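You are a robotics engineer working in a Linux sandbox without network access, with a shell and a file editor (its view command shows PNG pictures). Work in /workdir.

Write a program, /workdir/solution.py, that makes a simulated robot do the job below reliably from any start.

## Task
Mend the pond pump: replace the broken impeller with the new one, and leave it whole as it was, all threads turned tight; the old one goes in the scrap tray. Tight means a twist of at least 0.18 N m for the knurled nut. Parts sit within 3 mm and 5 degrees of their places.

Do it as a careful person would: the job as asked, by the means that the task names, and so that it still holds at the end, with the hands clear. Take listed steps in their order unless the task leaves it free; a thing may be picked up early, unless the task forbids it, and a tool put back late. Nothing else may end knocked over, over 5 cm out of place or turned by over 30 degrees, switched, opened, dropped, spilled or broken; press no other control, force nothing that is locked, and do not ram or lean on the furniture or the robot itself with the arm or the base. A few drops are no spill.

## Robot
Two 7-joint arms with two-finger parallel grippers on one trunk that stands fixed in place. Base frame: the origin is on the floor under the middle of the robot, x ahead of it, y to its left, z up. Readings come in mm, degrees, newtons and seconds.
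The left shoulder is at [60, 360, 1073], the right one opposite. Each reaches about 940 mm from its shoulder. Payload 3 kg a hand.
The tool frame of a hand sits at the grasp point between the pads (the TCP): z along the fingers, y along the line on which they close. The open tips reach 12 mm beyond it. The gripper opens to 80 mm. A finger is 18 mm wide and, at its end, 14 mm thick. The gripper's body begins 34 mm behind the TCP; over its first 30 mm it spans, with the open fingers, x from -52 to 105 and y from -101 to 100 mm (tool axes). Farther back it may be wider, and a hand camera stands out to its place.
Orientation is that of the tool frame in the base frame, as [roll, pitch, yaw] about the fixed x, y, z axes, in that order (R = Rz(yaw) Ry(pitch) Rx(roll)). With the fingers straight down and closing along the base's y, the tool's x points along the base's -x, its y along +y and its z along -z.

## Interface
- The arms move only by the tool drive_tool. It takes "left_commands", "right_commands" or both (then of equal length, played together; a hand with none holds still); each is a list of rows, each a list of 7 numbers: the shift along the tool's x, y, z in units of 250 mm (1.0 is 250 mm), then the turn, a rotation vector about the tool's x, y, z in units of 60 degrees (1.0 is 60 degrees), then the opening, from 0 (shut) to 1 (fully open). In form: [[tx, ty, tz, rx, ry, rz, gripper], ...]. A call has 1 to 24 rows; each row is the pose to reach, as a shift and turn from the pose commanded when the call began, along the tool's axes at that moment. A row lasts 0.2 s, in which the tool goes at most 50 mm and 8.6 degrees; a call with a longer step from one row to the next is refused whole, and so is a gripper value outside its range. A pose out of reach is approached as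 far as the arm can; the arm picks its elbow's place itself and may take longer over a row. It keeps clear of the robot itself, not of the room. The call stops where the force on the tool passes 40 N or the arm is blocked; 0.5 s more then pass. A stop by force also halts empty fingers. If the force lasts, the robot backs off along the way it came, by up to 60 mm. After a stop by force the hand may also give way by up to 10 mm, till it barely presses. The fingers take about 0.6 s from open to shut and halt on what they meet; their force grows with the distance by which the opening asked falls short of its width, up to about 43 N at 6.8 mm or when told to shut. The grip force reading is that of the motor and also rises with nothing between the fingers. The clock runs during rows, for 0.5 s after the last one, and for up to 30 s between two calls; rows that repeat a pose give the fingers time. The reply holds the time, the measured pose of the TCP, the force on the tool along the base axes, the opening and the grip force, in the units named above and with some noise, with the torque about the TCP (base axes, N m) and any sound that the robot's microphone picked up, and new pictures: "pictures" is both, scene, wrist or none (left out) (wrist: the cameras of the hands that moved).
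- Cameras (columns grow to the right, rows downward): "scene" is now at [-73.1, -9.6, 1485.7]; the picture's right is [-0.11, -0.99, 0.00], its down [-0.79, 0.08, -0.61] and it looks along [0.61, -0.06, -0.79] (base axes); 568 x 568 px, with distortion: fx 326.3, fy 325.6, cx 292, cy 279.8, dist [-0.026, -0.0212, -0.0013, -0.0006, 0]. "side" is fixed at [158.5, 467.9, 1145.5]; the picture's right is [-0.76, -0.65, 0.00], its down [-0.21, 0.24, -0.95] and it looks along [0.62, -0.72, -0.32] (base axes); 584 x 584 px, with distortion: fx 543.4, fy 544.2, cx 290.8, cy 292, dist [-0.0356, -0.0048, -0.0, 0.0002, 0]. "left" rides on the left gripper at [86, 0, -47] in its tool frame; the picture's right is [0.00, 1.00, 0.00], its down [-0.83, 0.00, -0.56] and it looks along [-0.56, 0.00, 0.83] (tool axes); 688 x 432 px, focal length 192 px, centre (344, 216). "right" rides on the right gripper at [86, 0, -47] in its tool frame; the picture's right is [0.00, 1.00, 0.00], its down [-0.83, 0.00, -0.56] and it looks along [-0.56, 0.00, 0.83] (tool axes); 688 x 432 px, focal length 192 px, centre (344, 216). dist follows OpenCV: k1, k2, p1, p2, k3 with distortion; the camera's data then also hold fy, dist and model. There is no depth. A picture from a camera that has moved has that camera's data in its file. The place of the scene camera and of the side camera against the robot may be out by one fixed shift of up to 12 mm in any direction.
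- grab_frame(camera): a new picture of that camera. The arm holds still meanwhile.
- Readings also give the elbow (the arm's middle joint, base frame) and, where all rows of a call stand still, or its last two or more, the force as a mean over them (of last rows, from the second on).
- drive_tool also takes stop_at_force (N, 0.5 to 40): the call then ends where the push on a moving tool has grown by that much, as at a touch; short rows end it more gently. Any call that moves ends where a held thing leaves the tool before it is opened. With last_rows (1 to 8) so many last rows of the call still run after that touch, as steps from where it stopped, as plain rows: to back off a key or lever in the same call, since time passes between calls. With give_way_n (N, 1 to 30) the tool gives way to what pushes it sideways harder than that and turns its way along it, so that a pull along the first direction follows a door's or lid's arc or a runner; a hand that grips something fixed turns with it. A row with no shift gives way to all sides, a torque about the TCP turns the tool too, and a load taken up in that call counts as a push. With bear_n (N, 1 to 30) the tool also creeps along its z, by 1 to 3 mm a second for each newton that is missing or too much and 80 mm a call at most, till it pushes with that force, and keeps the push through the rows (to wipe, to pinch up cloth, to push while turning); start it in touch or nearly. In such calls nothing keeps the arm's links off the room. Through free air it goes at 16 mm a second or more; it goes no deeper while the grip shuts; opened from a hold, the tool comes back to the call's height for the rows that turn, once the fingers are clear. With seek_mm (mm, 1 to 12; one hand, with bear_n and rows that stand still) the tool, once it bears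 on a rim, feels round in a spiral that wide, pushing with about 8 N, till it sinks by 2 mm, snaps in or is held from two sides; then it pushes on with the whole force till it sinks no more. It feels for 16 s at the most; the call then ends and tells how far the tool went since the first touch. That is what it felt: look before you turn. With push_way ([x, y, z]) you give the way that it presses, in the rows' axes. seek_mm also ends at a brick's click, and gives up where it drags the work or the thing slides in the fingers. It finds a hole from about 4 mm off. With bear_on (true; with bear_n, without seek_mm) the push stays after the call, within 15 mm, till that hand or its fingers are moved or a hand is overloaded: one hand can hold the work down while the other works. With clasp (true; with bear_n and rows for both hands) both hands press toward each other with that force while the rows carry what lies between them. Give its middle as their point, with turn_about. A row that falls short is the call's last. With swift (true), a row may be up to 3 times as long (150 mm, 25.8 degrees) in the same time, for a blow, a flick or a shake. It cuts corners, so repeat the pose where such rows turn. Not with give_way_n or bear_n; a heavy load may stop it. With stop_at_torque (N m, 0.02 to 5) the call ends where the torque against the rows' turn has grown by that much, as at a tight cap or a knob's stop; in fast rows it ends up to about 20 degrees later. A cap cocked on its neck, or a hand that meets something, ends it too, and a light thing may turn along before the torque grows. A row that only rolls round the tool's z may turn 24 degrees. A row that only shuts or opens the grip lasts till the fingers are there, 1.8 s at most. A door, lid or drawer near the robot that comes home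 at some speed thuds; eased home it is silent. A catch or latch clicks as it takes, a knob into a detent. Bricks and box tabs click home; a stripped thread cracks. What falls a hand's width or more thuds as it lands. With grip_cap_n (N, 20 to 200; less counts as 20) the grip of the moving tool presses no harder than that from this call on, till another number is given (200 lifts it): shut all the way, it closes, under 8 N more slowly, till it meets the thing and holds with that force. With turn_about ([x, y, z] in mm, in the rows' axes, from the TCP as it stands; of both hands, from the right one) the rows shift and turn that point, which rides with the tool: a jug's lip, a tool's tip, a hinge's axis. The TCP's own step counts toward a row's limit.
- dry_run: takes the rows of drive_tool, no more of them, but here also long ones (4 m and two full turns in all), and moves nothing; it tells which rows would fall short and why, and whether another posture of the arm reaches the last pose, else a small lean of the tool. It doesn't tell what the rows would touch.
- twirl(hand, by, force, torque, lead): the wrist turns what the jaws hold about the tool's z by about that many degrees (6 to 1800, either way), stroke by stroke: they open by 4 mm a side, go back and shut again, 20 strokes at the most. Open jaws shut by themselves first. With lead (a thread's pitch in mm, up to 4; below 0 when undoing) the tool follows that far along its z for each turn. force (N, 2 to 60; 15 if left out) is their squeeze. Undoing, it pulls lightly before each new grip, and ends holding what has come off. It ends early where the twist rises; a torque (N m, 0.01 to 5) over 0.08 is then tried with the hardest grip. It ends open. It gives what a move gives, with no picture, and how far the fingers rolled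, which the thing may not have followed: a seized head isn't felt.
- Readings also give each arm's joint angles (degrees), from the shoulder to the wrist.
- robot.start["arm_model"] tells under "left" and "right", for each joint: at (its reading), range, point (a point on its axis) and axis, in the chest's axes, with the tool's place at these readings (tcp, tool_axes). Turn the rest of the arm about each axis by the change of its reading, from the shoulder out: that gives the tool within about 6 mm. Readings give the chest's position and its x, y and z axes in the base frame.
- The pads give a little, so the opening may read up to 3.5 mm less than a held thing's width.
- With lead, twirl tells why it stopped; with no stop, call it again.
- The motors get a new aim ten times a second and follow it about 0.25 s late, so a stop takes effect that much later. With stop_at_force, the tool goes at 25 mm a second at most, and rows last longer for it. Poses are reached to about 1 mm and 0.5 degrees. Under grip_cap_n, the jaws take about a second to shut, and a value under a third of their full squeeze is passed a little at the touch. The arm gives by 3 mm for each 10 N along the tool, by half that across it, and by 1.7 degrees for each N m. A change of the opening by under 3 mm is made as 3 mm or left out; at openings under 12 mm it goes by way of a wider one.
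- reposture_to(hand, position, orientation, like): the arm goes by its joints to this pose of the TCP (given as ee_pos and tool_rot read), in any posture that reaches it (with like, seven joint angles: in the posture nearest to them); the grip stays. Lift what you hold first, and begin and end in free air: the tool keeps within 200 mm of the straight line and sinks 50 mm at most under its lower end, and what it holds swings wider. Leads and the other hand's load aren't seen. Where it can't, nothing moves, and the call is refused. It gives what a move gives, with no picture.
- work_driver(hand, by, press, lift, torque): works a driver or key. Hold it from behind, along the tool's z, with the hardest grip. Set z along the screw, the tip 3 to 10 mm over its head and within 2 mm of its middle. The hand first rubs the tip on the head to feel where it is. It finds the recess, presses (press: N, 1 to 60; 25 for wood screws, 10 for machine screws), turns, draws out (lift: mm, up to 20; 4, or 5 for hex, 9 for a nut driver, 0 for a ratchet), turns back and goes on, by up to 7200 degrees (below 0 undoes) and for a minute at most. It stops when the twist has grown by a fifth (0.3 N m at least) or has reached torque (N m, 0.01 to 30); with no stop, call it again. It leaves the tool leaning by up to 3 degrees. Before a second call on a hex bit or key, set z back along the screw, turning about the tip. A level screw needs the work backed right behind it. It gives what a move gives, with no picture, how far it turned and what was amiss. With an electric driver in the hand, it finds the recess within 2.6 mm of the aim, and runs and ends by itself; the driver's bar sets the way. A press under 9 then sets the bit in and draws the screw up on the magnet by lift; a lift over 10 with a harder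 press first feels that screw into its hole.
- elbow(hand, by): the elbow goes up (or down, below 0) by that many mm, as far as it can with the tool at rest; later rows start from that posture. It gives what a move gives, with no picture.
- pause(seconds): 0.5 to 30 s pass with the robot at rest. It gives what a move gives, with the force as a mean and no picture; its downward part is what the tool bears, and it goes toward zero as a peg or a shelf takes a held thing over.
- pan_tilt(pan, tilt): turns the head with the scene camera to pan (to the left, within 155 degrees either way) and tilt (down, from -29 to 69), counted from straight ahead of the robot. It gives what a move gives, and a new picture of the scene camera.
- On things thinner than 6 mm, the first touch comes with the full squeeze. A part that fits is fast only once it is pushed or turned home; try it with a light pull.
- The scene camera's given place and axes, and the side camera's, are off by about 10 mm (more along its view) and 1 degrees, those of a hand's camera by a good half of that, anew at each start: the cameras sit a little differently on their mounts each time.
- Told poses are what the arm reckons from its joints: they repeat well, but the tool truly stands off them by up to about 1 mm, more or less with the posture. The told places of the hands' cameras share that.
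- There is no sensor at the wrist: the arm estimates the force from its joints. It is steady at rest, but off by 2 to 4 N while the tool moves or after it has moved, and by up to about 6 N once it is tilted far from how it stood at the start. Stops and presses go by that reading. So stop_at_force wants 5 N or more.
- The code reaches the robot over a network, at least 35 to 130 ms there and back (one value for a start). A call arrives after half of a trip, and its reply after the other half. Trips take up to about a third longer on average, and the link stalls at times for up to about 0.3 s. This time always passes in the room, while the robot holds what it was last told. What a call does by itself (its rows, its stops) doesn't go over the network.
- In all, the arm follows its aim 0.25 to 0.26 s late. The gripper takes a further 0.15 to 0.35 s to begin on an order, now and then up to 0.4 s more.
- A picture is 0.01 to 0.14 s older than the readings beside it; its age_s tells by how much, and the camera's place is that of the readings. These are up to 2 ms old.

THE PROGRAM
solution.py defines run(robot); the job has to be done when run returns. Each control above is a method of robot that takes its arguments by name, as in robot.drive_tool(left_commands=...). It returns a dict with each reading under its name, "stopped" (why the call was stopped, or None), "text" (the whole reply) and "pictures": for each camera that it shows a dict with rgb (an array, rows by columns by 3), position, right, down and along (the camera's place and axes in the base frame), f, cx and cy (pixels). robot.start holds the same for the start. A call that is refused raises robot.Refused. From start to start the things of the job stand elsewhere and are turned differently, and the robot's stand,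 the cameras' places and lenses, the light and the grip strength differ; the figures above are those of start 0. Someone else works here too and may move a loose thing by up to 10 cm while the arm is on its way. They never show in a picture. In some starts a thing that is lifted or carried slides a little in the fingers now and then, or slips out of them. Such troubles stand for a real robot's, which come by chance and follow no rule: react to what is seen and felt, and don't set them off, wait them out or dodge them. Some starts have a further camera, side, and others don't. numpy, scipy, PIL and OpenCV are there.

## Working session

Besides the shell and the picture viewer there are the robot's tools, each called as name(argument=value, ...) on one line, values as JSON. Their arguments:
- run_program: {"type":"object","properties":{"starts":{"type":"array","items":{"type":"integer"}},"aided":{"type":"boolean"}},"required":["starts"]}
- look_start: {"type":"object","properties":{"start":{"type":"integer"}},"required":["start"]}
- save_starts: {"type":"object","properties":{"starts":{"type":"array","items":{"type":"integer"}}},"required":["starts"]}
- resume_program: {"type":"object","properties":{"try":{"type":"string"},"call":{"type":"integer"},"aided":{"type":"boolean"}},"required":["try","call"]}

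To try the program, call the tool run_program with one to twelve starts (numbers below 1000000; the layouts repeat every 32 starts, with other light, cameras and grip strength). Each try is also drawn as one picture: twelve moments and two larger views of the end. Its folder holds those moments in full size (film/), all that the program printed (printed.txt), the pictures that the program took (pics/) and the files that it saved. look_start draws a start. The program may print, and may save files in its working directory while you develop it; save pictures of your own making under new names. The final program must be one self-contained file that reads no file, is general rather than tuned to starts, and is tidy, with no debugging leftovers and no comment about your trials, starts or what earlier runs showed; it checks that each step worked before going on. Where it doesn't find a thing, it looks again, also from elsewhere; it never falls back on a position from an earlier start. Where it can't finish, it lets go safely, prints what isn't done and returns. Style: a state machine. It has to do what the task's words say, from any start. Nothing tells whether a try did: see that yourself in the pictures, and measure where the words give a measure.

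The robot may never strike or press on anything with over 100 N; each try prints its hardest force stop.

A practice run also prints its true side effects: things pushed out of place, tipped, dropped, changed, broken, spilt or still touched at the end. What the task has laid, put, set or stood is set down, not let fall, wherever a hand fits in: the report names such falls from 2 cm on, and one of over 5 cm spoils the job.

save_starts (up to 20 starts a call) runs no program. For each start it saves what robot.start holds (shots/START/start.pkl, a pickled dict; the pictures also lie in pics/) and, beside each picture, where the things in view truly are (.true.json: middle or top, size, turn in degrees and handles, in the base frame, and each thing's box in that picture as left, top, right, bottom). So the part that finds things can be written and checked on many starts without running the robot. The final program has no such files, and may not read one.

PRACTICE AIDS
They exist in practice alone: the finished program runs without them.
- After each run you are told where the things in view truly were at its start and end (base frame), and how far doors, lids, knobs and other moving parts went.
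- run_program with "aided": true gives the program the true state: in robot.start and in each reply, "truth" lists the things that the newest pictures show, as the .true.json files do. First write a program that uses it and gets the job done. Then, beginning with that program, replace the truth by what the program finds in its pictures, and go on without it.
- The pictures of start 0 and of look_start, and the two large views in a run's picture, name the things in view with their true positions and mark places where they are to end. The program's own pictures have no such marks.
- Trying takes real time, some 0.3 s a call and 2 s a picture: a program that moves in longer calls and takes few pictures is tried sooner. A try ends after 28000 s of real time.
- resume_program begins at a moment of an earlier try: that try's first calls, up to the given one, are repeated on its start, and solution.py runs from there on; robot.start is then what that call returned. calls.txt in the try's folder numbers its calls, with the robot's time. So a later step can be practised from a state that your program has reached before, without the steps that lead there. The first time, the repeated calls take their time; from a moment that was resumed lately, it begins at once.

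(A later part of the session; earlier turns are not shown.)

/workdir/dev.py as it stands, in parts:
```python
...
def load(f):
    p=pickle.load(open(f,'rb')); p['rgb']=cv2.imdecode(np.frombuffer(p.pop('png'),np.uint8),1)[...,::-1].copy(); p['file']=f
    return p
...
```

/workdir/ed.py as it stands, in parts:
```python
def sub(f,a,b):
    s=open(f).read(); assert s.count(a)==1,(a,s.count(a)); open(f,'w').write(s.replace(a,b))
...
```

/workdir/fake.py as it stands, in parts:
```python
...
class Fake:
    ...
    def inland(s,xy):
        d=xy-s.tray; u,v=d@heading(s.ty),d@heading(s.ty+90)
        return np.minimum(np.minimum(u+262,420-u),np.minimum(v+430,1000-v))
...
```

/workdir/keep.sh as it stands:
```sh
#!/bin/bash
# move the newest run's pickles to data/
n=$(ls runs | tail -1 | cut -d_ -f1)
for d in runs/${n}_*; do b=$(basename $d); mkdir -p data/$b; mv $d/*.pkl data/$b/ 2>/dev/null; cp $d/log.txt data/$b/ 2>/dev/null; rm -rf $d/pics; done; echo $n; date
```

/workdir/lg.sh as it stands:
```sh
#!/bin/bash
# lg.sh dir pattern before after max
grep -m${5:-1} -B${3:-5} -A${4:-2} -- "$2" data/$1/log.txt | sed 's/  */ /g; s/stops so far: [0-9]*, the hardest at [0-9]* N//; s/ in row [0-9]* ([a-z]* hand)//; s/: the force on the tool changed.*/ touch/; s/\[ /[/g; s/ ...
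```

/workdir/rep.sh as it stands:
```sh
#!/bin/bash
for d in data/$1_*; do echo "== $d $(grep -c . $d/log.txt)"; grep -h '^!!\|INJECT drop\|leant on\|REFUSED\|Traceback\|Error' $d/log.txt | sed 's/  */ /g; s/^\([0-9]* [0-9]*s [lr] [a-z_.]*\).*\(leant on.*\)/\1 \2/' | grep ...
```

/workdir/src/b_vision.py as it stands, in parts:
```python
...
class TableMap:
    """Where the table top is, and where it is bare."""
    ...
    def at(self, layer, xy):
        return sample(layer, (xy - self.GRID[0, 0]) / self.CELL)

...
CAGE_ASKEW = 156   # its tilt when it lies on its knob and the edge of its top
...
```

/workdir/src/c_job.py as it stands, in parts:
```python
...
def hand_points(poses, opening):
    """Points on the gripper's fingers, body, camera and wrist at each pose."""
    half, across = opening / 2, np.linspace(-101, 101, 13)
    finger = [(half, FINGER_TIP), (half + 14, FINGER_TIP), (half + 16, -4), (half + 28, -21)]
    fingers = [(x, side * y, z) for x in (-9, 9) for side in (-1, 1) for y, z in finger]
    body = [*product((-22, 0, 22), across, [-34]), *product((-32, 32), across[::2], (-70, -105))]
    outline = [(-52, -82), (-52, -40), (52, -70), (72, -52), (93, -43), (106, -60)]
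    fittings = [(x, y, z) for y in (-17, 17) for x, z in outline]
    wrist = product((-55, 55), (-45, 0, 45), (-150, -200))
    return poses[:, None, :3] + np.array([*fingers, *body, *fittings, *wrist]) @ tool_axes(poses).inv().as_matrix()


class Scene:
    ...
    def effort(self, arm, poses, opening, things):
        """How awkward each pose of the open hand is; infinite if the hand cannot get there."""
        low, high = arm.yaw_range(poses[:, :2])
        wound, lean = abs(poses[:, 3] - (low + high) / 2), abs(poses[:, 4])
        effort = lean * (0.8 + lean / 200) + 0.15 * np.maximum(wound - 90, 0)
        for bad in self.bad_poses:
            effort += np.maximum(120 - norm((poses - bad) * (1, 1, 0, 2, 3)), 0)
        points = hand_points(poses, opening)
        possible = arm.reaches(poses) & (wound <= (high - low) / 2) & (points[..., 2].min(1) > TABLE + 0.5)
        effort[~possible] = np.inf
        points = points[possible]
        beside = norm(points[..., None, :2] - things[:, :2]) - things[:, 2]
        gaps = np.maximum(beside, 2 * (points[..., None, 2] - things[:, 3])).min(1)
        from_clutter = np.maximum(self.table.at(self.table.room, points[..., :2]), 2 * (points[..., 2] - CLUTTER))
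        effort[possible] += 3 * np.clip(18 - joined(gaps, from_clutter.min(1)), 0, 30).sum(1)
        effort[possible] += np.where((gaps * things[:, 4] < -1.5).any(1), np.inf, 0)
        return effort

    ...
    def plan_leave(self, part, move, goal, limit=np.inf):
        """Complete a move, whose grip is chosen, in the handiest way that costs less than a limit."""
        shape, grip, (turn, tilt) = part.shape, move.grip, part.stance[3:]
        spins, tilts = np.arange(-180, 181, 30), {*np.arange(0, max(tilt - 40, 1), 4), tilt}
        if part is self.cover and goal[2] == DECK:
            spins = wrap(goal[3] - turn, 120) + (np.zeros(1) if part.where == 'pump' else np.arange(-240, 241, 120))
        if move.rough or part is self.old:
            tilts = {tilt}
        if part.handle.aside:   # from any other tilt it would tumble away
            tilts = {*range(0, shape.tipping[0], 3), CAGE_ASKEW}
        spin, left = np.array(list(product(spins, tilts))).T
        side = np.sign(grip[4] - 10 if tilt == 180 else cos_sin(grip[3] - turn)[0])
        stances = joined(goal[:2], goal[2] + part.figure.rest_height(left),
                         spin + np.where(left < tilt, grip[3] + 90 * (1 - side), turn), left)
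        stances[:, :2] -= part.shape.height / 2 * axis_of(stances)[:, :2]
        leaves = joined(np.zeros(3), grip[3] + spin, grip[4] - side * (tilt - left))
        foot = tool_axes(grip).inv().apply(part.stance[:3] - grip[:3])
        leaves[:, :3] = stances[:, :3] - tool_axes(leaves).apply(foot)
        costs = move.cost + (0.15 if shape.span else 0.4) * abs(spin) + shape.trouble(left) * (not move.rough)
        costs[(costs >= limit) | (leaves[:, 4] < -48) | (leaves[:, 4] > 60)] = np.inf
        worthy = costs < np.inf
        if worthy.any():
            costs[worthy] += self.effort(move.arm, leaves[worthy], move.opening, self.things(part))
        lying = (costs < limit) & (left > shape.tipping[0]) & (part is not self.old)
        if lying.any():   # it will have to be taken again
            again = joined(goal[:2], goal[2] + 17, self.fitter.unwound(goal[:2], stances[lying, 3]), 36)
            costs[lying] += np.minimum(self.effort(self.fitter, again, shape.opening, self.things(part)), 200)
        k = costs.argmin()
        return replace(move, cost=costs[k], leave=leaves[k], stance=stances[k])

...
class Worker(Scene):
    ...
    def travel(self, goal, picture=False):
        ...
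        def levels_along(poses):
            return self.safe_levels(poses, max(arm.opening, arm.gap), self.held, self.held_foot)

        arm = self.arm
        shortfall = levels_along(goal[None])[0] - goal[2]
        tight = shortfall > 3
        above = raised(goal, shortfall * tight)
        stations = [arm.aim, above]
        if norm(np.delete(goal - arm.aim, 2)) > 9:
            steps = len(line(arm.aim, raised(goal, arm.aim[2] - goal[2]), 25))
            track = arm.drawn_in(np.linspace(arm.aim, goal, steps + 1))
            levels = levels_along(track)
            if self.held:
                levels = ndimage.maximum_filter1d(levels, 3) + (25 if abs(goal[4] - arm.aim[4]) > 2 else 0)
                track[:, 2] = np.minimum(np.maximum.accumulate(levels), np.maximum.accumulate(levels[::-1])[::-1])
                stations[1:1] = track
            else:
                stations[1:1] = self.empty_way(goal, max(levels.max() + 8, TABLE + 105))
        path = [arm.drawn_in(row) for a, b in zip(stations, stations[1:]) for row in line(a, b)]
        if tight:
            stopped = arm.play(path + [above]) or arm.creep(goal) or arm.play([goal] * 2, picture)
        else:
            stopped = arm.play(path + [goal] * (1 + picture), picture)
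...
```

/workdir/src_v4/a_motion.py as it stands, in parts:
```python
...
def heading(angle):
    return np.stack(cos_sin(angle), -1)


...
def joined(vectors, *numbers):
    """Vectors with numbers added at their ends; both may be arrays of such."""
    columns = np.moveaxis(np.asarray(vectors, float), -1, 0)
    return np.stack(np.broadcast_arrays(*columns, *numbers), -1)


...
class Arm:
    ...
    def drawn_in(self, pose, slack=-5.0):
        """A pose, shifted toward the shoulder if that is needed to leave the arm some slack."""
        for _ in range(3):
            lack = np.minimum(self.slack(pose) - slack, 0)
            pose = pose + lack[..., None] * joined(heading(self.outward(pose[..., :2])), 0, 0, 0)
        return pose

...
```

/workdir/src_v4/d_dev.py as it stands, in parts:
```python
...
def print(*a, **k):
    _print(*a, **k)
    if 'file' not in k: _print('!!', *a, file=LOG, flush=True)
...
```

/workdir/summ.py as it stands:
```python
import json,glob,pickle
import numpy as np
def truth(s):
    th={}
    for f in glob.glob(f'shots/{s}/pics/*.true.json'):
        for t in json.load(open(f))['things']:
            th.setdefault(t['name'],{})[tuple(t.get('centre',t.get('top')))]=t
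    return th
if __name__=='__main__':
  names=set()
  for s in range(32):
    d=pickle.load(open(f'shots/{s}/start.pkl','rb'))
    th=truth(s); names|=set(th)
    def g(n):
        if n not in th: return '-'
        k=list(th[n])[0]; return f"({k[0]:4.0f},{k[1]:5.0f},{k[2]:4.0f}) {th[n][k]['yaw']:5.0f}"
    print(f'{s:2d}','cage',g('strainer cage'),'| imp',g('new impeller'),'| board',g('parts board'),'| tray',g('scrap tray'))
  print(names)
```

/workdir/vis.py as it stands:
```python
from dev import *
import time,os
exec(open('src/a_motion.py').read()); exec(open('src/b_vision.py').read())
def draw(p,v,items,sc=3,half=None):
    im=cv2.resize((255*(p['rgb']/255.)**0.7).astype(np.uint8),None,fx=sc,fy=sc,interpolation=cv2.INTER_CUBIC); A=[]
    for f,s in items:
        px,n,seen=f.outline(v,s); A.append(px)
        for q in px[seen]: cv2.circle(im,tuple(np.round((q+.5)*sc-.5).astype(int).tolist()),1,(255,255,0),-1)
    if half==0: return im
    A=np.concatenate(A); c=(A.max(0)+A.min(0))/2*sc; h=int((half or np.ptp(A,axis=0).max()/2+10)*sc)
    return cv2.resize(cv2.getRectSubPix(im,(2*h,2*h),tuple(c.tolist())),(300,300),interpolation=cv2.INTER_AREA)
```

View /workdir/runs/028_start131/film.png

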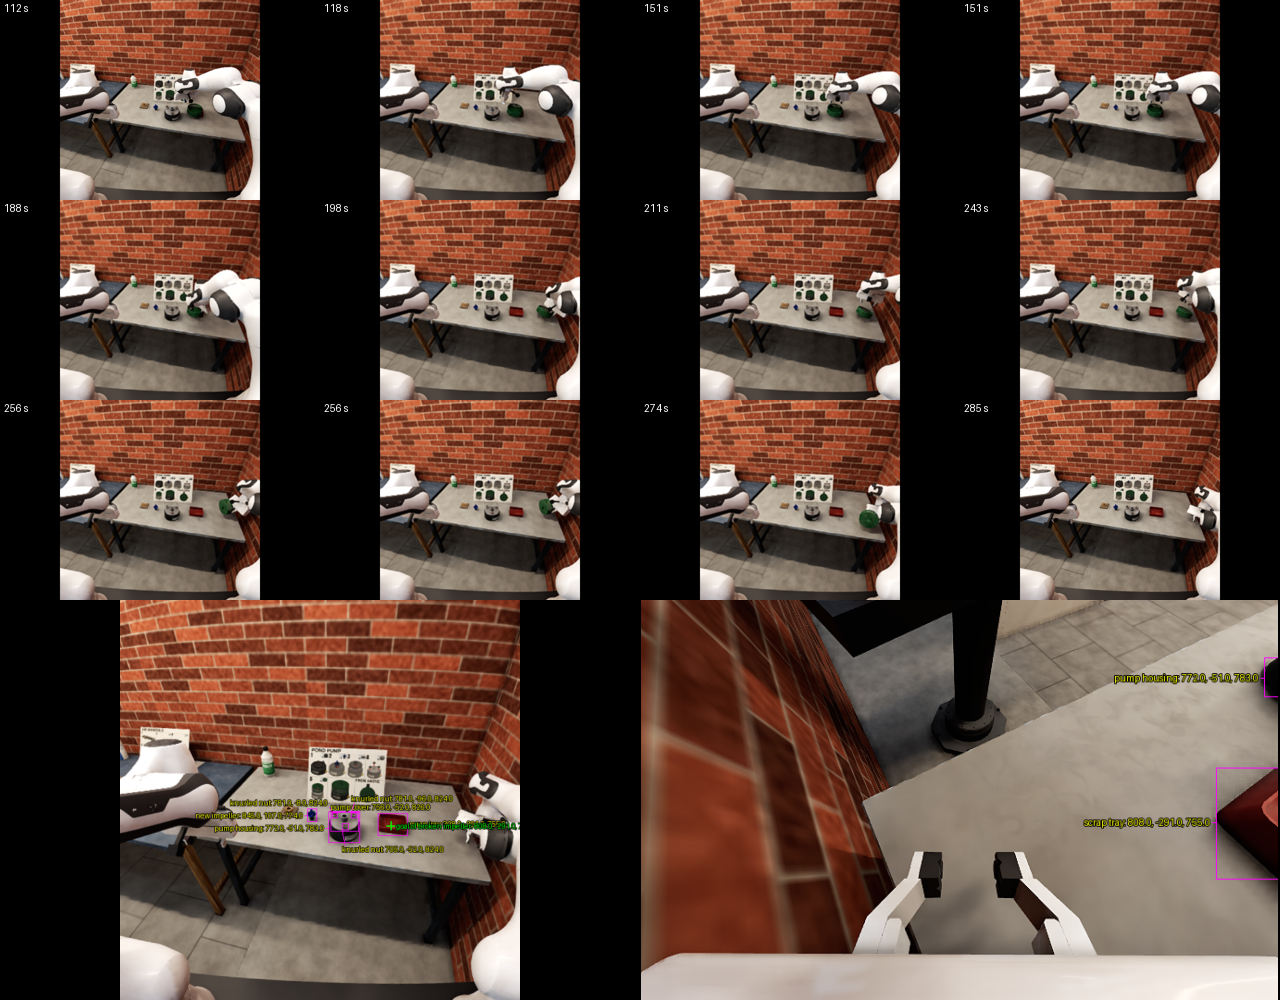

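```bash
cd /workdir && cat wall.py | head -30; grep -n inland src/[a-c]_*.py | cut -c1-170; grep -n 'inland\|hand_points' fake.py
```

```text
from vis import *
from summ import truth
ims=[]; R={}
for n in range(32):
    s=pickle.load(open(f'shots/{n}/start.pkl','rb')); p=s['pictures']['right']; v=View(p)
    G=np.stack(np.meshgrid(np.arange(-400,700,4.),np.arange(-1200,-300,4.)),-1)
    px=v.pixel(joined(G,0)); im=sample(v.rgb,px); ok=(px>3).all(-1)&(px[...,0]<684)&(px[...,1]<v.last_row)
    red=blur(((im[...,0]>1.45*im[...,2])&(im[...,0]>1.3*im[...,1])).astype(np.float32),2)>0.5
    P=[]
    for j in range(G.shape[1]):
        c=red[:,j]; o=ok[:,j]
        if o.sum()<100: continue
        sc=np.cumsum(np.where(o,c*2-1.,0)); k=sc.argmax()
        if sc[k]>15: P.append(G[k,j])
    P=np.array(P); best=None
    for a in np.arange(-20,20,0.25):
        d=P@heading(a+90)
        for d0 in d[::3]:
            c=(abs(d-d0)<6).sum()
            if best is None or c>best[0]: best=(c,a,d0)
    c,a,d0=best; y=lambda x:(d0+x*np.sin(np.radians(a)))/np.cos(np.radians(a))
    T=truth(n); tr_=list(T['scrap tray'])[0]; pump=list(T['strainer cage'])[0]
    print(n,c,len(P),'yaw',a,'wall y at x=-80,60,400,800:',[int(y(x)) for x in (-80,60,400,800)],'tray dist',int(np.array(tr_[:2])@heading(a+90)-d0),'pump',pump[:2],int(np.array(pump[:2])@heading(a+90)-d0))
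    R[n]=(a,d0)
pickle.dump(R,open('data/walls.pkl','wb'))
src/b_vision.py:321:        self.inland = self.CELL * ndimage.distance_transform_edt(top)
src/b_vision.py:326:        patches, _ = ndimage.label(self.from_above(view, 'bare', TABLE) & close & (self.inland > 0))
src/b_vision.py:339:        places = self.GRID[self.inland > 50]
src/b_vision.py:340:        return xy if self.at(self.inland, xy) > 50 else places[norm(places - xy).argmin()]
src/b_vision.py:344:        red = ndimage.binary_closing(self.from_above(view, 'red', TABLE + 18) & (self.inland > 10), iterations=2)
src/c_job.py:102:        possible = (self.table.at(self.table.inland, xy) > 0) & (z < highest)
src/c_job.py:205:        bare, inland = table.at(table.room, spots), table.at(table.inland, spots)
src/c_job.py:210:        cost += 1.5 * np.maximum(130 - inland, 0) + 1.5 * np.maximum(60 - self.fitter.slack(poses), 0)
src/c_job.py:215:        usable = (room > 12) & (inland > 35) & (self.fitter.slack(poses) > 10)
src/c_job.py:468:        places += [(xy, TABLE + 200, 300) for xy in ring if self.table.at(self.table.inland, xy) > 100]
37:    def inland(s,xy):
67:            if not far or all(s.inland(c)>25 and norm(c-s.pump)>70+r and norm(c-s.tray)>80+r and norm(c-s.board)>55+r and all(norm(c-o.p[:2])>o.shape.radius+r for o in s.parts if o is not q) for c,r in [(np.array(b[:2]),b[2]) for b in q.bulk()]): break
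126:                pts=hand_points(joined(p,yaw,lean)[None],a['gap'])[0]
146:    G=s.GRID; s.inland=np.maximum(W.inland(G),0); bare=(s.inland>0)&(norm(G-W.pump)>100)&(norm(G-W.tray)>80)&(norm(G-W.board)>58)&(norm(G-W.parts[6].p[:2])>30)&((G-W.pump)@heading(W.ty)<270)
```

```bash
cd /workdir && cat > /tmp/a.py <<'E'
import sys; sys.path.insert(0,'.')
from vis import *
Wl=pickle.load(open('data/walls.pkl','rb')); seen={}
for f in sorted(glob.glob('data/02[0-4]_start*/table.pkl')):
    n=int(f.split('start')[1].split('/')[0])%32; t=pickle.load(open(f,'rb')); G=TableMap.GRID; a,d0=Wl[n]
    P=G[(t['inland']>0)&(G[...,0]<850)]; seen.setdefault(n,[a,int(d0)]).append((int((P@heading(a+90)-d0).min()),int(P[:,1].min()),int(P[:,1].max())))
for n in sorted(seen): print(n,*seen[n])
E
python3 /tmp/a.py; ls -la /tmp/h_all.txt
```

```text
0 -8.5 -698 (94, -720, 576)
1 2.75 -567 (102, -436, 844) (98, -440, 840)
2 2.0 -644 (110, -512, 772) (102, -520, 772)
3 -10.25 -583 (68, -668, 616) (69, -668, 624)
5 13.5 -573 (86, -340, 996) (93, -332, 996)
6 -10.5 -691 (83, -764, 552)
7 -4.75 -637 (82, -616, 652)
8 -5.25 -678 (76, -676, 604) (79, -676, 612) (79, -672, 604)
9 2.0 -612 (103, -484, 788) (106, -484, 788)
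10 -3.25 -656 (89, -600, 672) (92, -596, 672) (97, -592, 672) (88, -600, 672)
11 3.0 -556 (89, -436, 848) (90, -436, 848)
12 -9.25 -726 (72, -796, 512) (73, -796, 520)
13 -2.75 -565 (95, -504, 768) (98, -504, 764)
14 -3.0 -570 (99, -504, 752) (91, -512, 756)
15 0.5 -672 (99, -568, 712) (103, -564, 712)
17 0.75 -660 (110, -540, 716) (104, -548, 716)
18 -11.5 -1001 (569, -592, 708) (572, -592, 712) (569, -592, 708)
19 -7.25 -538 (100, -536, 740) (94, -544, 740) (99, -536, 740)
20 1.25 -739 (97, -628, 648) (104, -620, 648) (102, -624, 644)
21 11.0 -641 (85, -432, 904) (91, -428, 900)
22 -5.0 -678 (95, -648, 628) (94, -652, 628)
23 12.75 -695 (98, -460, 884) (94, -464, 884)
24 -12.75 -681 (86, -788, 536)
25 9.0 -557 (92, -372, 940) (80, -384, 940)
26 11.75 -681 (101, -444, 880)
27 -4.5 -720 (97, -684, 600) (91, -692, 584)
28 -17.25 -460 (132, -500, 776) (139, -496, 780)
29 0.5 -723 (93, -624, 640)
30 10.25 -562 (101, -348, 980) (101, -348, 976)
31 -16.75 -671 (108, -816, 508)
-rw-r--r-- 1 agent agent 0 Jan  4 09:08 /tmp/h_all.txt
```

```bash
cd /workdir && python3 - <<'E'
from ed import *
f='src/b_vision.py'
sub(f,"self.inland = self.CELL * ndimage.distance_transform_edt(top)","self.inland = self.CELL * (ndimage.distance_transform_edt(top) - ndimage.distance_transform_edt(1 - top))")
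f='src/c_job.py'
sub(f,"(-45, 0, 45), (-150, -200))","(-45, 0, 45), (-150, -200, -290))")
sub(f,"""        effort[~possible] = np.inf
""","""        abreast = joined(poses[:, None, :1], points[..., 1])   # a wall may stand beside the table
        overhang = -self.table.at(self.table.inland, abreast).min(1)
        effort += 8 * np.maximum(overhang - 45, 0)
        possible &= overhang < 85
        effort[~possible] = np.inf
""")
sub('fake.py',"s.inland=np.maximum(W.inland(G),0)","s.inland=W.inland(G)")
import pickle,glob,numpy as np
from scipy import ndimage
for f in glob.glob('data/*/table.pkl'):
    t=pickle.load(open(f,'rb'))
    if 'inland' in t and t['inland'].min()>=0:
        t['inland']=t['inland']-4*ndimage.distance_transform_edt(t['inland']<=0); pickle.dump(t,open(f+'.new','wb'))
        import os; os.replace(f+'.new',f)
E
python3 mkres.py 024_start131 21 CAGE_ON DONE "j.arm.take_stock(); j.TRIES=3"; ls -la /tmp/h_all.txt
```

```text
-rw-r--r-- 1 agent agent 0 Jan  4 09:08 /tmp/h_all.txt
```

resume_program(try="024_start131", call=37, aided=true)

```text
start 131: the program ran to its end; ended at 284 s after 35 calls; force stops 0; side effects: none; picture: runs/029_start131/film.png
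truly, at the start (base frame, mm): pump housing middle [772.0, -51.0, 783.0], turned -60.0 degrees; new impeller middle [845.0, 107.0, 774.0], turned -157.0 degrees; pump cover middle [756.0, -52.0, 826.0], turned -60.0 degrees; knurled nut middle [781.0, -8.0, 824.0], turned -60.0 degrees; knurled nut middle [705.0, -52.0, 824.0], turned -60.0 degrees; strainer cage middle [756.0, -52.0, 840.0], turned -60.0 degrees; scrap tray top [807.0, -290.0, 744.0], turned -100.0 degrees; scrap tray middle [807.0, -290.0, 755.0], turned -100.0 degrees
truly, at the end (base frame, mm): pump housing middle [772.0, -51.0, 783.0], turned -60.0 degrees; new impeller middle [845.0, 107.0, 774.0], turned -157.0 degrees; pump cover middle [756.0, -52.0, 826.0], turned -60.0 degrees; knurled nut middle [781.0, -96.0, 824.0], turned -60.0 degrees; knurled nut middle [781.0, -8.0, 824.0], turned -60.0 degrees; knurled nut middle [705.0, -52.0, 824.0], turned -60.0 degrees; strainer cage middle [611.0, -347.0, 777.0], turned 28.0 degrees; scrap tray top [808.0, -291.0, 744.0], turned -100.0 degrees
Trying to press the cage on: the place for the strainer cage is not level.
Trying to press the cage on: the right hand did not get through.
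Trying to press the cage on: the right hand did not get through.
Not done: press the cage on
```

```bash
cd /workdir && ./keep.sh; W=300 ./lg.sh 029_start131 "===== cage_on" 1 50 | grep -v '= find\|^ pic [0-9]* $' | sed 's/ elbow.*//'
```

```text
029
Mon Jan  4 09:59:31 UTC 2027
 = examine strainer cage True table [775.5 -542.1 814.3 132.7 155.8]
===== cage_on after call 16
 = plan_move strainer cage cost 336 grip [823.6 -495.4 810.6 132.7 60.] leave [654.8 -491.8 795.9 162.7 -44.8] stance [637.8 -556.7 793.4 162.7 51.]
17 243s r cage_on.install.set_aside.pick.reach_round.look.travel [796.6 -467.2 867.3 132.9 59.7] F [-1.7 2.3 -0.7] T 0.21 g 30.5 cpu 55.8
18 245s r cage_on.install.set_aside.pick.reach_round.look.travel.creep [796.7 -466.7 833.1 132.8 59.7] F [-2.8 3.6 0.7] T 0.12 g 30.5
19 246s r cage_on.install.set_aside.pick.reach_round.look.travel [796.6 -466.7 833.2 132.8 59.7] F [-3 3.5 0.5] T 0.16 g 30.5
 pic 10 strainer cage [770, -515, 780] y70 t156
 = sight strainer cage table [775.7 -543.1 814.3 136.1 155.8]
 = plan_move strainer cage cost 336 grip [821 -493.7 810.6 136.1 60.] leave [651.4 -489.2 795.9 166.1 -44.8] stance [638.3 -555 793.4 166.1 51.]
20 247s r cage_on.install.set_aside.pick.reach_round [800.7 -474.6 825.9 136.4 59.7] F [-2 3 -0.3] T -0.01 g 30.5
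21 249s r cage_on.install.set_aside.pick.reach_round.creep [820.8 -493.9 810.4 136.3 59.7] F [-1.5 3 1.4] T 0.06 g 30.5
22 251s r cage_on.install.set_aside.pick.shut_on.jaws [820.4 -493.8 810.6 136.6 59.7] F [-1 2.7 2.3] T 0.05 g 3.1
23 255s r cage_on.install.set_aside.put.bring_over.travel [651.8 -489.8 827.8 166 -44.9] F [0.5 0.3 0.1] T -0.07 g 3.1
24 256s r cage_on.install.set_aside.put.bring_over.travel.creep [651.9 -489.5 810.1 165.6 -45.] F [0.8 0.1 2.9] T -0.18 g 3.1
25 257s r cage_on.install.set_aside.put.bring_over.travel [651.9 -489.4 810 165.6 -45.] F [1 0.3 2.9] T -0.16 g 3.1
26 259s r cage_on.install.set_aside.put.feel_down.rise [651.7 -489.9 809.1 165.2 -45.1] F [1.2 -0.6 3.8] T -0.15 g 3.1 stopped touch
27 260s r cage_on.install.set_aside.put.feel_down.rise [652 -489.3 809.2 165 -45.1] F [1 -0.5 3.1] T -0.14 g 3.1 stopped touch
!! Trying to press the cage on: the place for the strainer cage is not level.
 = free_spot strainer cage [770 -532 740 0 0.]
28 264s r free_hand.put.bring_over.travel [671.5 -514.5 858.4 89.6 -44.8] F [0.6 1.7 -2.3] T -0.03 g 3.1 the right wrist leant on something, up to 26 N stops so far: 1 stopped: the arm was blocked; the commanded pose is now the measured one
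!! Trying to press the cage on: the right hand did not get through.
 = free_spot strainer cage [770 -532 740 0 0.]
29 265s r free_hand.put.bring_over.travel [671.6 -514.3 881.9 88.7 -44.6] F [0.9 0.8 -2.1] T 0.14 g 3.1 the right wrist leant on something, up to 36 N stops so far: 2 stopped: the arm was blocked; the commanded pose is now the measured one
!! Trying to press the cage on: the right hand did not get through.
30 270s r withdraw.feel_down.rise [672.5 -513.9 836.4 88.7 -44.6] F [1.7 1.6 -2.2] T 0.1 g 3.1 the right wrist leant on something, up to 7 N stops so far: 2
31 274s r withdraw.feel_down.rise [672.7 -514.3 810 88.3 -44.7] F [0.3 1.1 0.] T 0.19 g 3.1 the right wrist leant on something, up to 12 N stops so far: 2 stopped touch
32 276s r withdraw.let_go.jaws [671.9 -514.1 810.2 88.3 -44.7] F [0.3 1.6 0.3] T 0.18 g 30.2 stops so far: 2
33 276s r withdraw.let_go [672.2 -513.5 813.5 88.6 -45.] F [1.1 1.9 -0.3] T 0.03 g 30.2 the right wrist leant on something, up to 23 N stops so far: 3 stopped: the arm was blocked; the commanded pose is now the measured one
34 282s r withdraw.rest.travel [594.4 -165.3 990.2 19.9 0.1] F [0 0.4 0.8] T -0.06 g 30.2 the right wrist leant on something, up to 8 N stops so far: 3
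35 284s r withdraw.rest.unwind [379.2 -343.2 1059.7 2.9 -0.2] F [-0.3 1.1 1.5] T 0.13 g 30.2 stops so far: 3 q [2.6 -41.9 0.4 158.3 0.2 63.4 -0.1]
!! Not done: press the cage on
```

View /workdir/runs/029_start131/film.png

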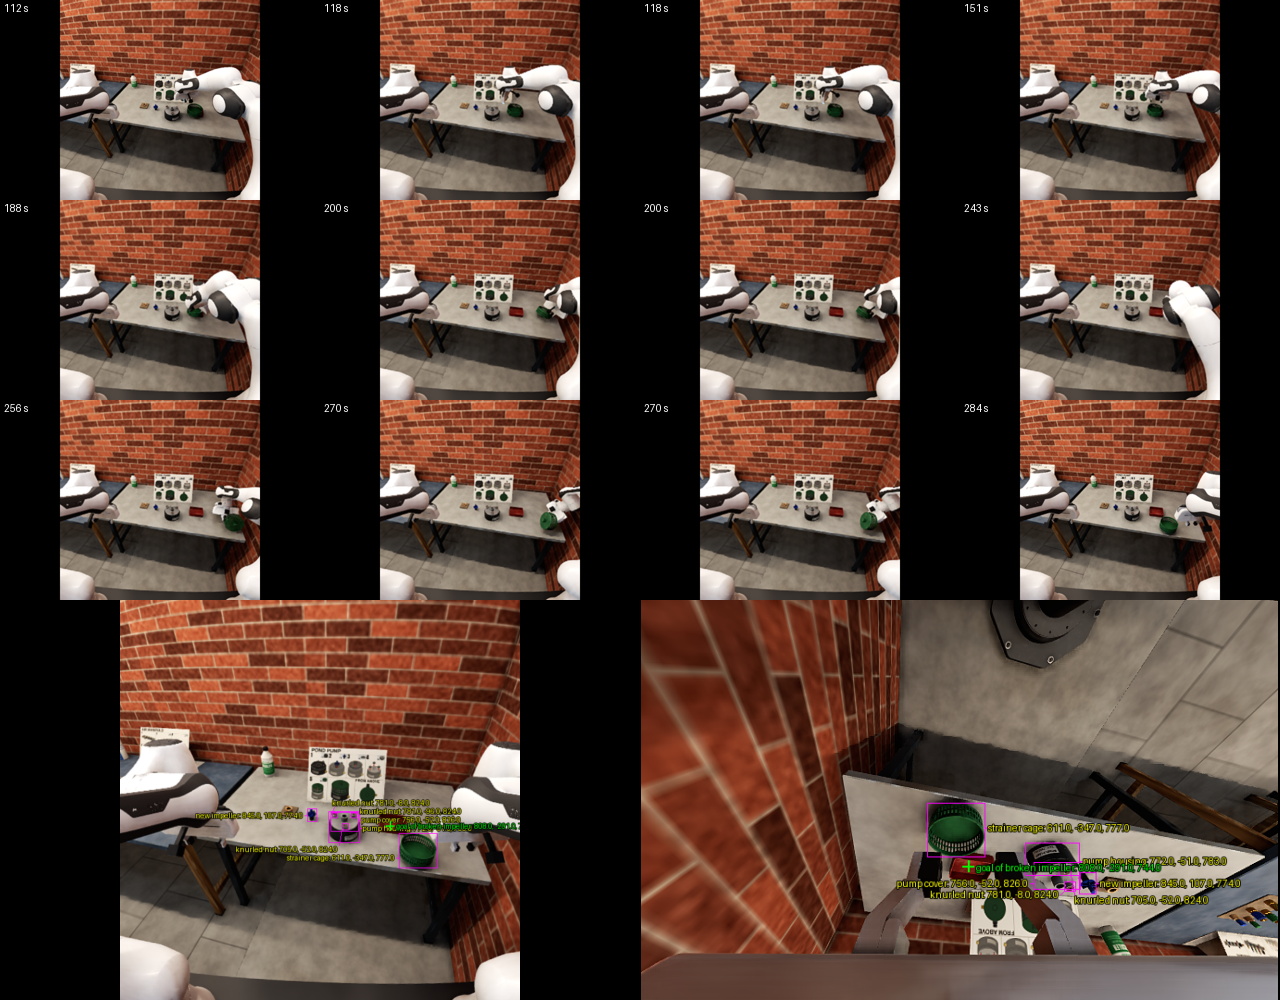

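```bash
cd /workdir && python3 - <<'E'
from ed import *
f='src/c_job.py'
sub(f,"""            levels = levels_along(track)
            if self.held:
                levels = ndimage.maximum_filter1d(levels, 3) + (25 if abs(goal[4] - arm.aim[4]) > 2 else 0)
""","""            spun = np.minimum(abs(track[:, 3] - arm.aim[3]), abs(track[:, 3] - goal[3]))
            track[:, 4] *= np.clip(1.5 - spun / 30, 0, 1)   # a leaning hand would swing wide in a long spin
            levels = levels_along(track)
            if self.held:
                levels = ndimage.maximum_filter1d(levels, 3) + (25 if np.ptp(track[:, 4]) > 2 else 0)
""")
sub(f,"""            track = arm.drawn_in(np.linspace(arm.aim, goal, steps + 1))
""","""            track = np.linspace(arm.aim, goal, steps + 1)
""")
sub(f,"""            levels = levels_along(track)
            if self.held:""","""            track = arm.drawn_in(track)
            levels = levels_along(track)
            if self.held:""")
sub(f,"tilts = {*range(0, shape.tipping[0], 3), CAGE_ASKEW}","tilts = {88, CAGE_ASKEW}")
E
python3 mkres.py 024_start131 21 CAGE_ON DONE "j.arm.take_stock(); j.TRIES=3"; ls -la /tmp/h_all.txt
```

```text
-rw-r--r-- 1 agent agent 31862 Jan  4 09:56 /tmp/h_all.txt
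```

resume_program(try="024_start131", call=37, aided=true)

```text
start 131: the program ran to its end; ended at 487 s after 79 calls; force stops 0; side effects: none; picture: runs/030_start131/film.png
truly, at the start (base frame, mm): pump housing middle [772.0, -51.0, 783.0], turned -60.0 degrees; new impeller middle [845.0, 107.0, 774.0], turned -157.0 degrees; pump cover middle [756.0, -52.0, 826.0], turned -60.0 degrees; knurled nut middle [781.0, -8.0, 824.0], turned -60.0 degrees; knurled nut middle [705.0, -52.0, 824.0], turned -60.0 degrees; strainer cage middle [756.0, -52.0, 840.0], turned -60.0 degrees; scrap tray top [807.0, -290.0, 744.0], turned -100.0 degrees; scrap tray middle [807.0, -290.0, 755.0], turned -100.0 degrees
truly, at the end (base frame, mm): pump housing middle [772.0, -51.0, 783.0], turned -60.0 degrees; new impeller middle [845.0, 107.0, 774.0], turned -157.0 degrees; pump cover middle [756.0, -52.0, 826.0], turned -60.0 degrees; knurled nut middle [781.0, -96.0, 824.0], turned -60.0 degrees; knurled nut middle [781.0, -8.0, 824.0], turned -60.0 degrees; knurled nut middle [705.0, -52.0, 824.0], turned -60.0 degrees; strainer cage middle [756.0, -52.0, 840.0], turned -31.0 degrees; scrap tray top [808.0, -291.0, 744.0], turned -100.0 degrees
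The pump is mended.
```

```bash
cd /workdir && ./keep.sh; ls; ls src; wc -l src/*; ./rep.sh 030
```

```text
030
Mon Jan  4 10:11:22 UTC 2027
cal1.py
crop2.py
crops.py
ct.py
data
dbg.py
dbg2.py
dbg3.py
dev.py
e1.py
e10.py
e2.py
e3.py
e4.py
e5.py
e6.py
e7.py
e8.py
e9.py
ed.py
fake.py
ff.sh
hc.py
hs.py
ht.py
keep.sh
lg.sh
lib0.py
lib1.py
mkres.py
mont.py
nd.py
nv.py
pics
plantest.py
reach.py
rep.sh
runs
shots
solution.py
src
src_v1
src_v2
src_v3
src_v4
st.py
start0
summ.py
t1.py
t2.py
t3.py
t4.py
t5.py
t6.py
t7.py
vcal.py
vcal2.py
vev.py
vis.py
vt.py
wall.py
zoom.py
a_motion.py
b_vision.py
c_job.py
d_dev.py
e_inject.py
  262 src/a_motion.py
  440 src/b_vision.py
  963 src/c_job.py
   79 src/d_dev.py
   31 src/e_inject.py
 1775 total
== data/030_start131 157
  1 !! The pump is mended.
```

```bash
cd /workdir && python3 hc.py /tmp/h_all.txt; cat hc.py; cat keep.sh rep.sh ff.sh
```

```text
== /tmp/h_all.txt 404
020_start39 104x3 glint 8s 0.24 [ 710.4 -233.2 752.5] t88 | err 21.8 t134 next 0.22 BAD [728.0, -246.0, 754.0]
020_start53 21x3 glint 28s 0.48 [716.7 237.8 829.3] t89 | err 0.8 t90 next 0.40 BAD [716.0, 238.0, 829.0]
021_start66 29x3 brown 6s 0.34 [750.4 191.3 824.1] t119 | err 40.7 t0 next 0.16 BAD [747.0, 162.0, 796.0]
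021_start84 57x3 brown 6s 0.23 [ 581.3 -259.3 781.1] t117 | err 170.8 t71 next 0.21 BAD [612.0, -279.0, 948.0]
021_start84 60x3 brown 12s 0.24 [ 857.1 -304.6 813.1] t123 | err 117.2 t71 next 0.24 BAD [845.0, -292.0, 929.0]
021_start84 84x3 brown 7s 0.22 [ 593.5 -608.3 785.9] t61 | err 151.4 t73 next 0.22 BAD [625.0, -609.0, 934.0]
021_start84 87x3 brown 7s 0.22 [ 582.4 -497.6 786.2] t125 | err 135.6 t72 next 0.21 BAD [551.0, -504.0, 918.0]
021_start84 111x3 brown 11s 0.20 [ 624.5 -284.4 790.2] t75 | err 145.1 t73 next 0.19 BAD [605.0, -282.0, 934.0]
021_start84 114x3 brown 20s 0.24 [ 836.9 -306.2 796.6] t61 | err 127.1 t73 next 0.24 BAD [807.0, -283.0, 918.0]
021_start84 117x3 brown 12s 0.24 [ 831.7 -386.8 766.6] t62 | err 170.6 t73 next 0.21 BAD [775.0, -349.0, 923.0]
021_start84 141x3 brown 9s 0.25 [ 622.2 -603.1 790. ] t63 | err 149.4 t74 next 0.23 BAD [638.0, -563.0, 933.0]
021_start84 144x3 brown 15s 0.25 [ 797.8 -410.4 794.4] t63 | err 142.5 t75 next 0.25 BAD [796.0, -361.0, 928.0]
021_start84 147x3 brown 14s 0.23 [ 629.7 -556.1 769.4] t73 | err 159.1 t74 next 0.22 BAD [584.0, -533.0, 920.0]
021_start84 150x3 brown 9s 0.23 [ 592.9 -600.9 817.6] t124 | err 142.5 t74 next 0.21 BAD [561.0, -499.0, 912.0]
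021_start84 174x3 brown 16s 0.26 [ 587.8 -327.7 803.9] t117 | err 142.4 t76 next 0.22 BAD [622.0, -333.0, 942.0]
021_start84 177x3 brown 29s 0.27 [ 711.6 -379.6 770.1] t140 | err 110.6 t76 next 0.26 BAD [789.0, -378.0, 849.0]
021_start84 180x3 brown 20s 0.24 [ 584.3 -330.7 790.6] t126 | err 131.4 t76 next 0.23 BAD [578.0, -276.0, 910.0]
021_start84 207x3 brown 14s 0.25 [ 596.6 -605.8 772.7] t132 | err 170.9 t78 next 0.24 BAD [632.0, -544.0, 928.0]
021_start84 210x3 brown 11s 0.24 [ 602.7 -529.7 792.2] t72 | err 136.1 t78 next 0.24 BAD [536.0, -556.0, 908.0]
021_start84 213x3 brown 11s 0.26 [ 637.5 -507.4 785.8] t127 | err 143.7 t78 next 0.23 BAD [575.0, -514.0, 915.0]
021_start84 237x3 brown 11s 0.28 [ 597.2 -342. 765.1] t126 | err 200.4 t79 next 0.28 BAD [675.0, -277.0, 938.0]
021_start84 264x3 brown 15s 0.25 [ 684.3 -594.7 798.8] t72 | err 142.8 t80 next 0.23 BAD [631.0, -546.0, 922.0]
021_start84 267x3 brown 18s 0.27 [ 755.5 -460.1 774.4] t110 | err 134.0 t80 next 0.25 BAD [735.0, -505.0, 899.0]
021_start84 270x3 brown 19s 0.25 [ 601.3 -523.4 778.9] t70 | err 146.2 t80 next 0.24 BAD [561.0, -544.0, 918.0]
021_start84 300x3 brown 32s 0.23 [ 790.5 -287.1 760.3] t109 | err 132.0 t81 next 0.22 BAD [877.0, -248.0, 852.0]
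021_start84 303x3 brown 22s 0.28 [ 606.9 -317.1 788.5] t126 | err 148.0 t81 next 0.27 BAD [622.0, -332.0, 935.0]
021_start84 330x3 brown 14s 0.28 [ 615.1 -582.7 779.8] t72 | err 157.9 t81 next 0.24 BAD [688.0, -598.0, 919.0]
021_start84 333x3 brown 15s 0.24 [ 601.2 -528.3 771.1] t72 | err 144.8 t81 next 0.24 BAD [548.0, -486.0, 899.0]
021_start84 336x3 brown 20s 0.22 [ 587.5 -475.7 762.2] t72 | err 161.5 t81 next 0.19 BAD [547.0, -537.0, 906.0]
024_start131 23x3 green 14s 0.72 [ 785.6 -264.9 807.5] t2 | err 24.5 t180 next 0.29 BAD [786.0, -265.0, 783.0]
024_start151 25x3 glint 30s 0.28 [769.3 279. 751.2] t46 | err 99.4 t90 next 0.21 BAD [784.0, 219.0, 829.0]
024_start151 28x3 glint 35s 0.49 [784.5 218.3 829.8] t88 | err 1.2 t90 next 0.37 BAD [784.0, 219.0, 829.0]
024_start151 36x3 glint 23s 0.50 [784. 218.7 829.9] t88 | err 1.0 t90 next 0.37 BAD [784.0, 219.0, 829.0]
024_start151 80x3 glint 24s 0.48 [784.6 218.2 829.8] t88 | err 1.3 t90 next 0.37 BAD [784.0, 219.0, 829.0]
024_start151 106x3 glint 15s 0.25 [778. 276.1 751.2] t45 | err 96.7 t90 next 0.22 BAD [784.0, 219.0, 829.0]
024_start151 109x3 glint 27s 0.37 [774.1 273.1 748.8] t49 | err 97.2 t90 next 0.32 BAD [784.0, 219.0, 829.0]
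024_start151 130x3 glint 31s 0.26 [769.2 281. 753.1] t46 | err 99.2 t90 next 0.20 BAD [784.0, 219.0, 829.0]
024_start151 133x3 glint 33s 0.47 [784. 218.6 829.6] t89 | err 0.8 t90 next 0.41 BAD [784.0, 219.0, 829.0]
024_start151 148x3 glint 23s 0.44 [784.2 218. 829.8] t88 | err 1.3 t90 next 0.32 BAD [784.0, 219.0, 829.0]
024_start151 151x3 glint 25s 0.40 [783.6 219.3 830. ] t92 | err 1.1 t90 next 0.28 BAD [784.0, 219.0, 829.0]
true [0.52 0.54 0.54 0.55 0.55 0.56 0.57 0.58 0.58 0.58 0.58 0.58] 0.78
no truth [0.21 0.21 0.22 0.23 0.23 0.24 0.24 0.24 0.24 0.24 0.24 0.27 0.27 0.27 0.27 0.28 0.28 0.29 0.29 0.3  0.3  0.31 0.31 0.31 0.32 0.32 0.32 0.32 0.32 0.33 0.33 0.33 0.33 0.34 0.34 0.34 0.35 0.35 0.36
 0.36 0.37 0.37 0.38 0.4  0.43 0.44 0.56 0.58 0.65 0.65 0.68 0.69 0.69 0.69 0.69 0.69 0.7  0.7  0.7  0.71 0.71 0.71 0.71 0.73 0.73 0.74 0.74 0.75 0.75 0.75 0.76 0.77 0.77 0.77 0.78 0.79 0.79 0.79
 0.79 0.79 0.79 0.8  0.81 0.81 0.81 0.82 0.82 0.83 0.83 0.83 0.85 0.88 0.9  0.91 1.  ]
tilt err [4 4 4 4 4 5 5 7 7 7]
import re,sys,numpy as np
np.set_printoptions(precision=2,suppress=True,linewidth=200)
for f in sys.argv[1:]:
    L=open(f).read().splitlines(); print('==',f,len(L))
    T=[];N=[];E=[]
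    for l in L:
        m=re.match(r'(\S+) (\d+)x(\d) (\w+) (\d+)s ([\d.]+) \[.*?\] t(\d+) \| (.*)',l)
        if 'BAD' in l: print(l[:140]); continue
        if m and m.group(3)=='3':
            if 'no truth' in l: N.append(float(m.group(6)))
            else: T.append(float(m.group(6))); E.append(abs(int(m.group(7))-int(re.search(r' t(\d+) next',l).group(1))))
    print('true',np.sort(T)[:12],np.median(T)); print('no truth',np.sort(N)); print('tilt err',np.sort(E)[-10:])
#!/bin/bash
# move the newest run's pickles to data/
n=$(ls runs | tail -1 | cut -d_ -f1)
for d in runs/${n}_*; do b=$(basename $d); mkdir -p data/$b; mv $d/*.pkl data/$b/ 2>/dev/null; cp $d/log.txt data/$b/ 2>/dev/null; rm -rf $d/pics; done; echo $n; date
#!/bin/bash
for d in data/$1_*; do echo "== $d $(grep -c . $d/log.txt)"; grep -h '^!!\|INJECT drop\|leant on\|REFUSED\|Traceback\|Error' $d/log.txt | sed 's/  */ /g; s/^\([0-9]* [0-9]*s [lr] [a-z_.]*\).*\(leant on.*\)/\1 \2/' | grep -v "${2:-slipped out}" | uniq -c | cut -c5-170; grep -h 'stops so far' $d/log.txt | sed 's/^\([0-9]* [0-9]*s [lr] [a-z_.]*\).*stops so far: \([0-9]*\), the hardest at \([0-9]*\) N.*/\1 STOP \2 \3/' | awk '{k=$(NF-1); if(k!=p)print; p=k}'; done
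#!/bin/bash
a=$1; b=$2; m=$(( (a+b)/2 ))
OMP_NUM_THREADS=1 python3 fake.py "range($a,$m)" ${3:-0.2} > /tmp/f1.txt 2>&1 &
sleep 1; OMP_NUM_THREADS=1 python3 fake.py "range($m,$b)" ${3:-0.2} > /tmp/f2.txt 2>&1; wait
cat /tmp/f1.txt /tmp/f2.txt | awk '/^[0-9]+ OK/{h=$0; n++; next} /^[0-9]+ FAIL/{h=""} {if(h!=""){print h; h=""} print} END{print n" OK"}'
```

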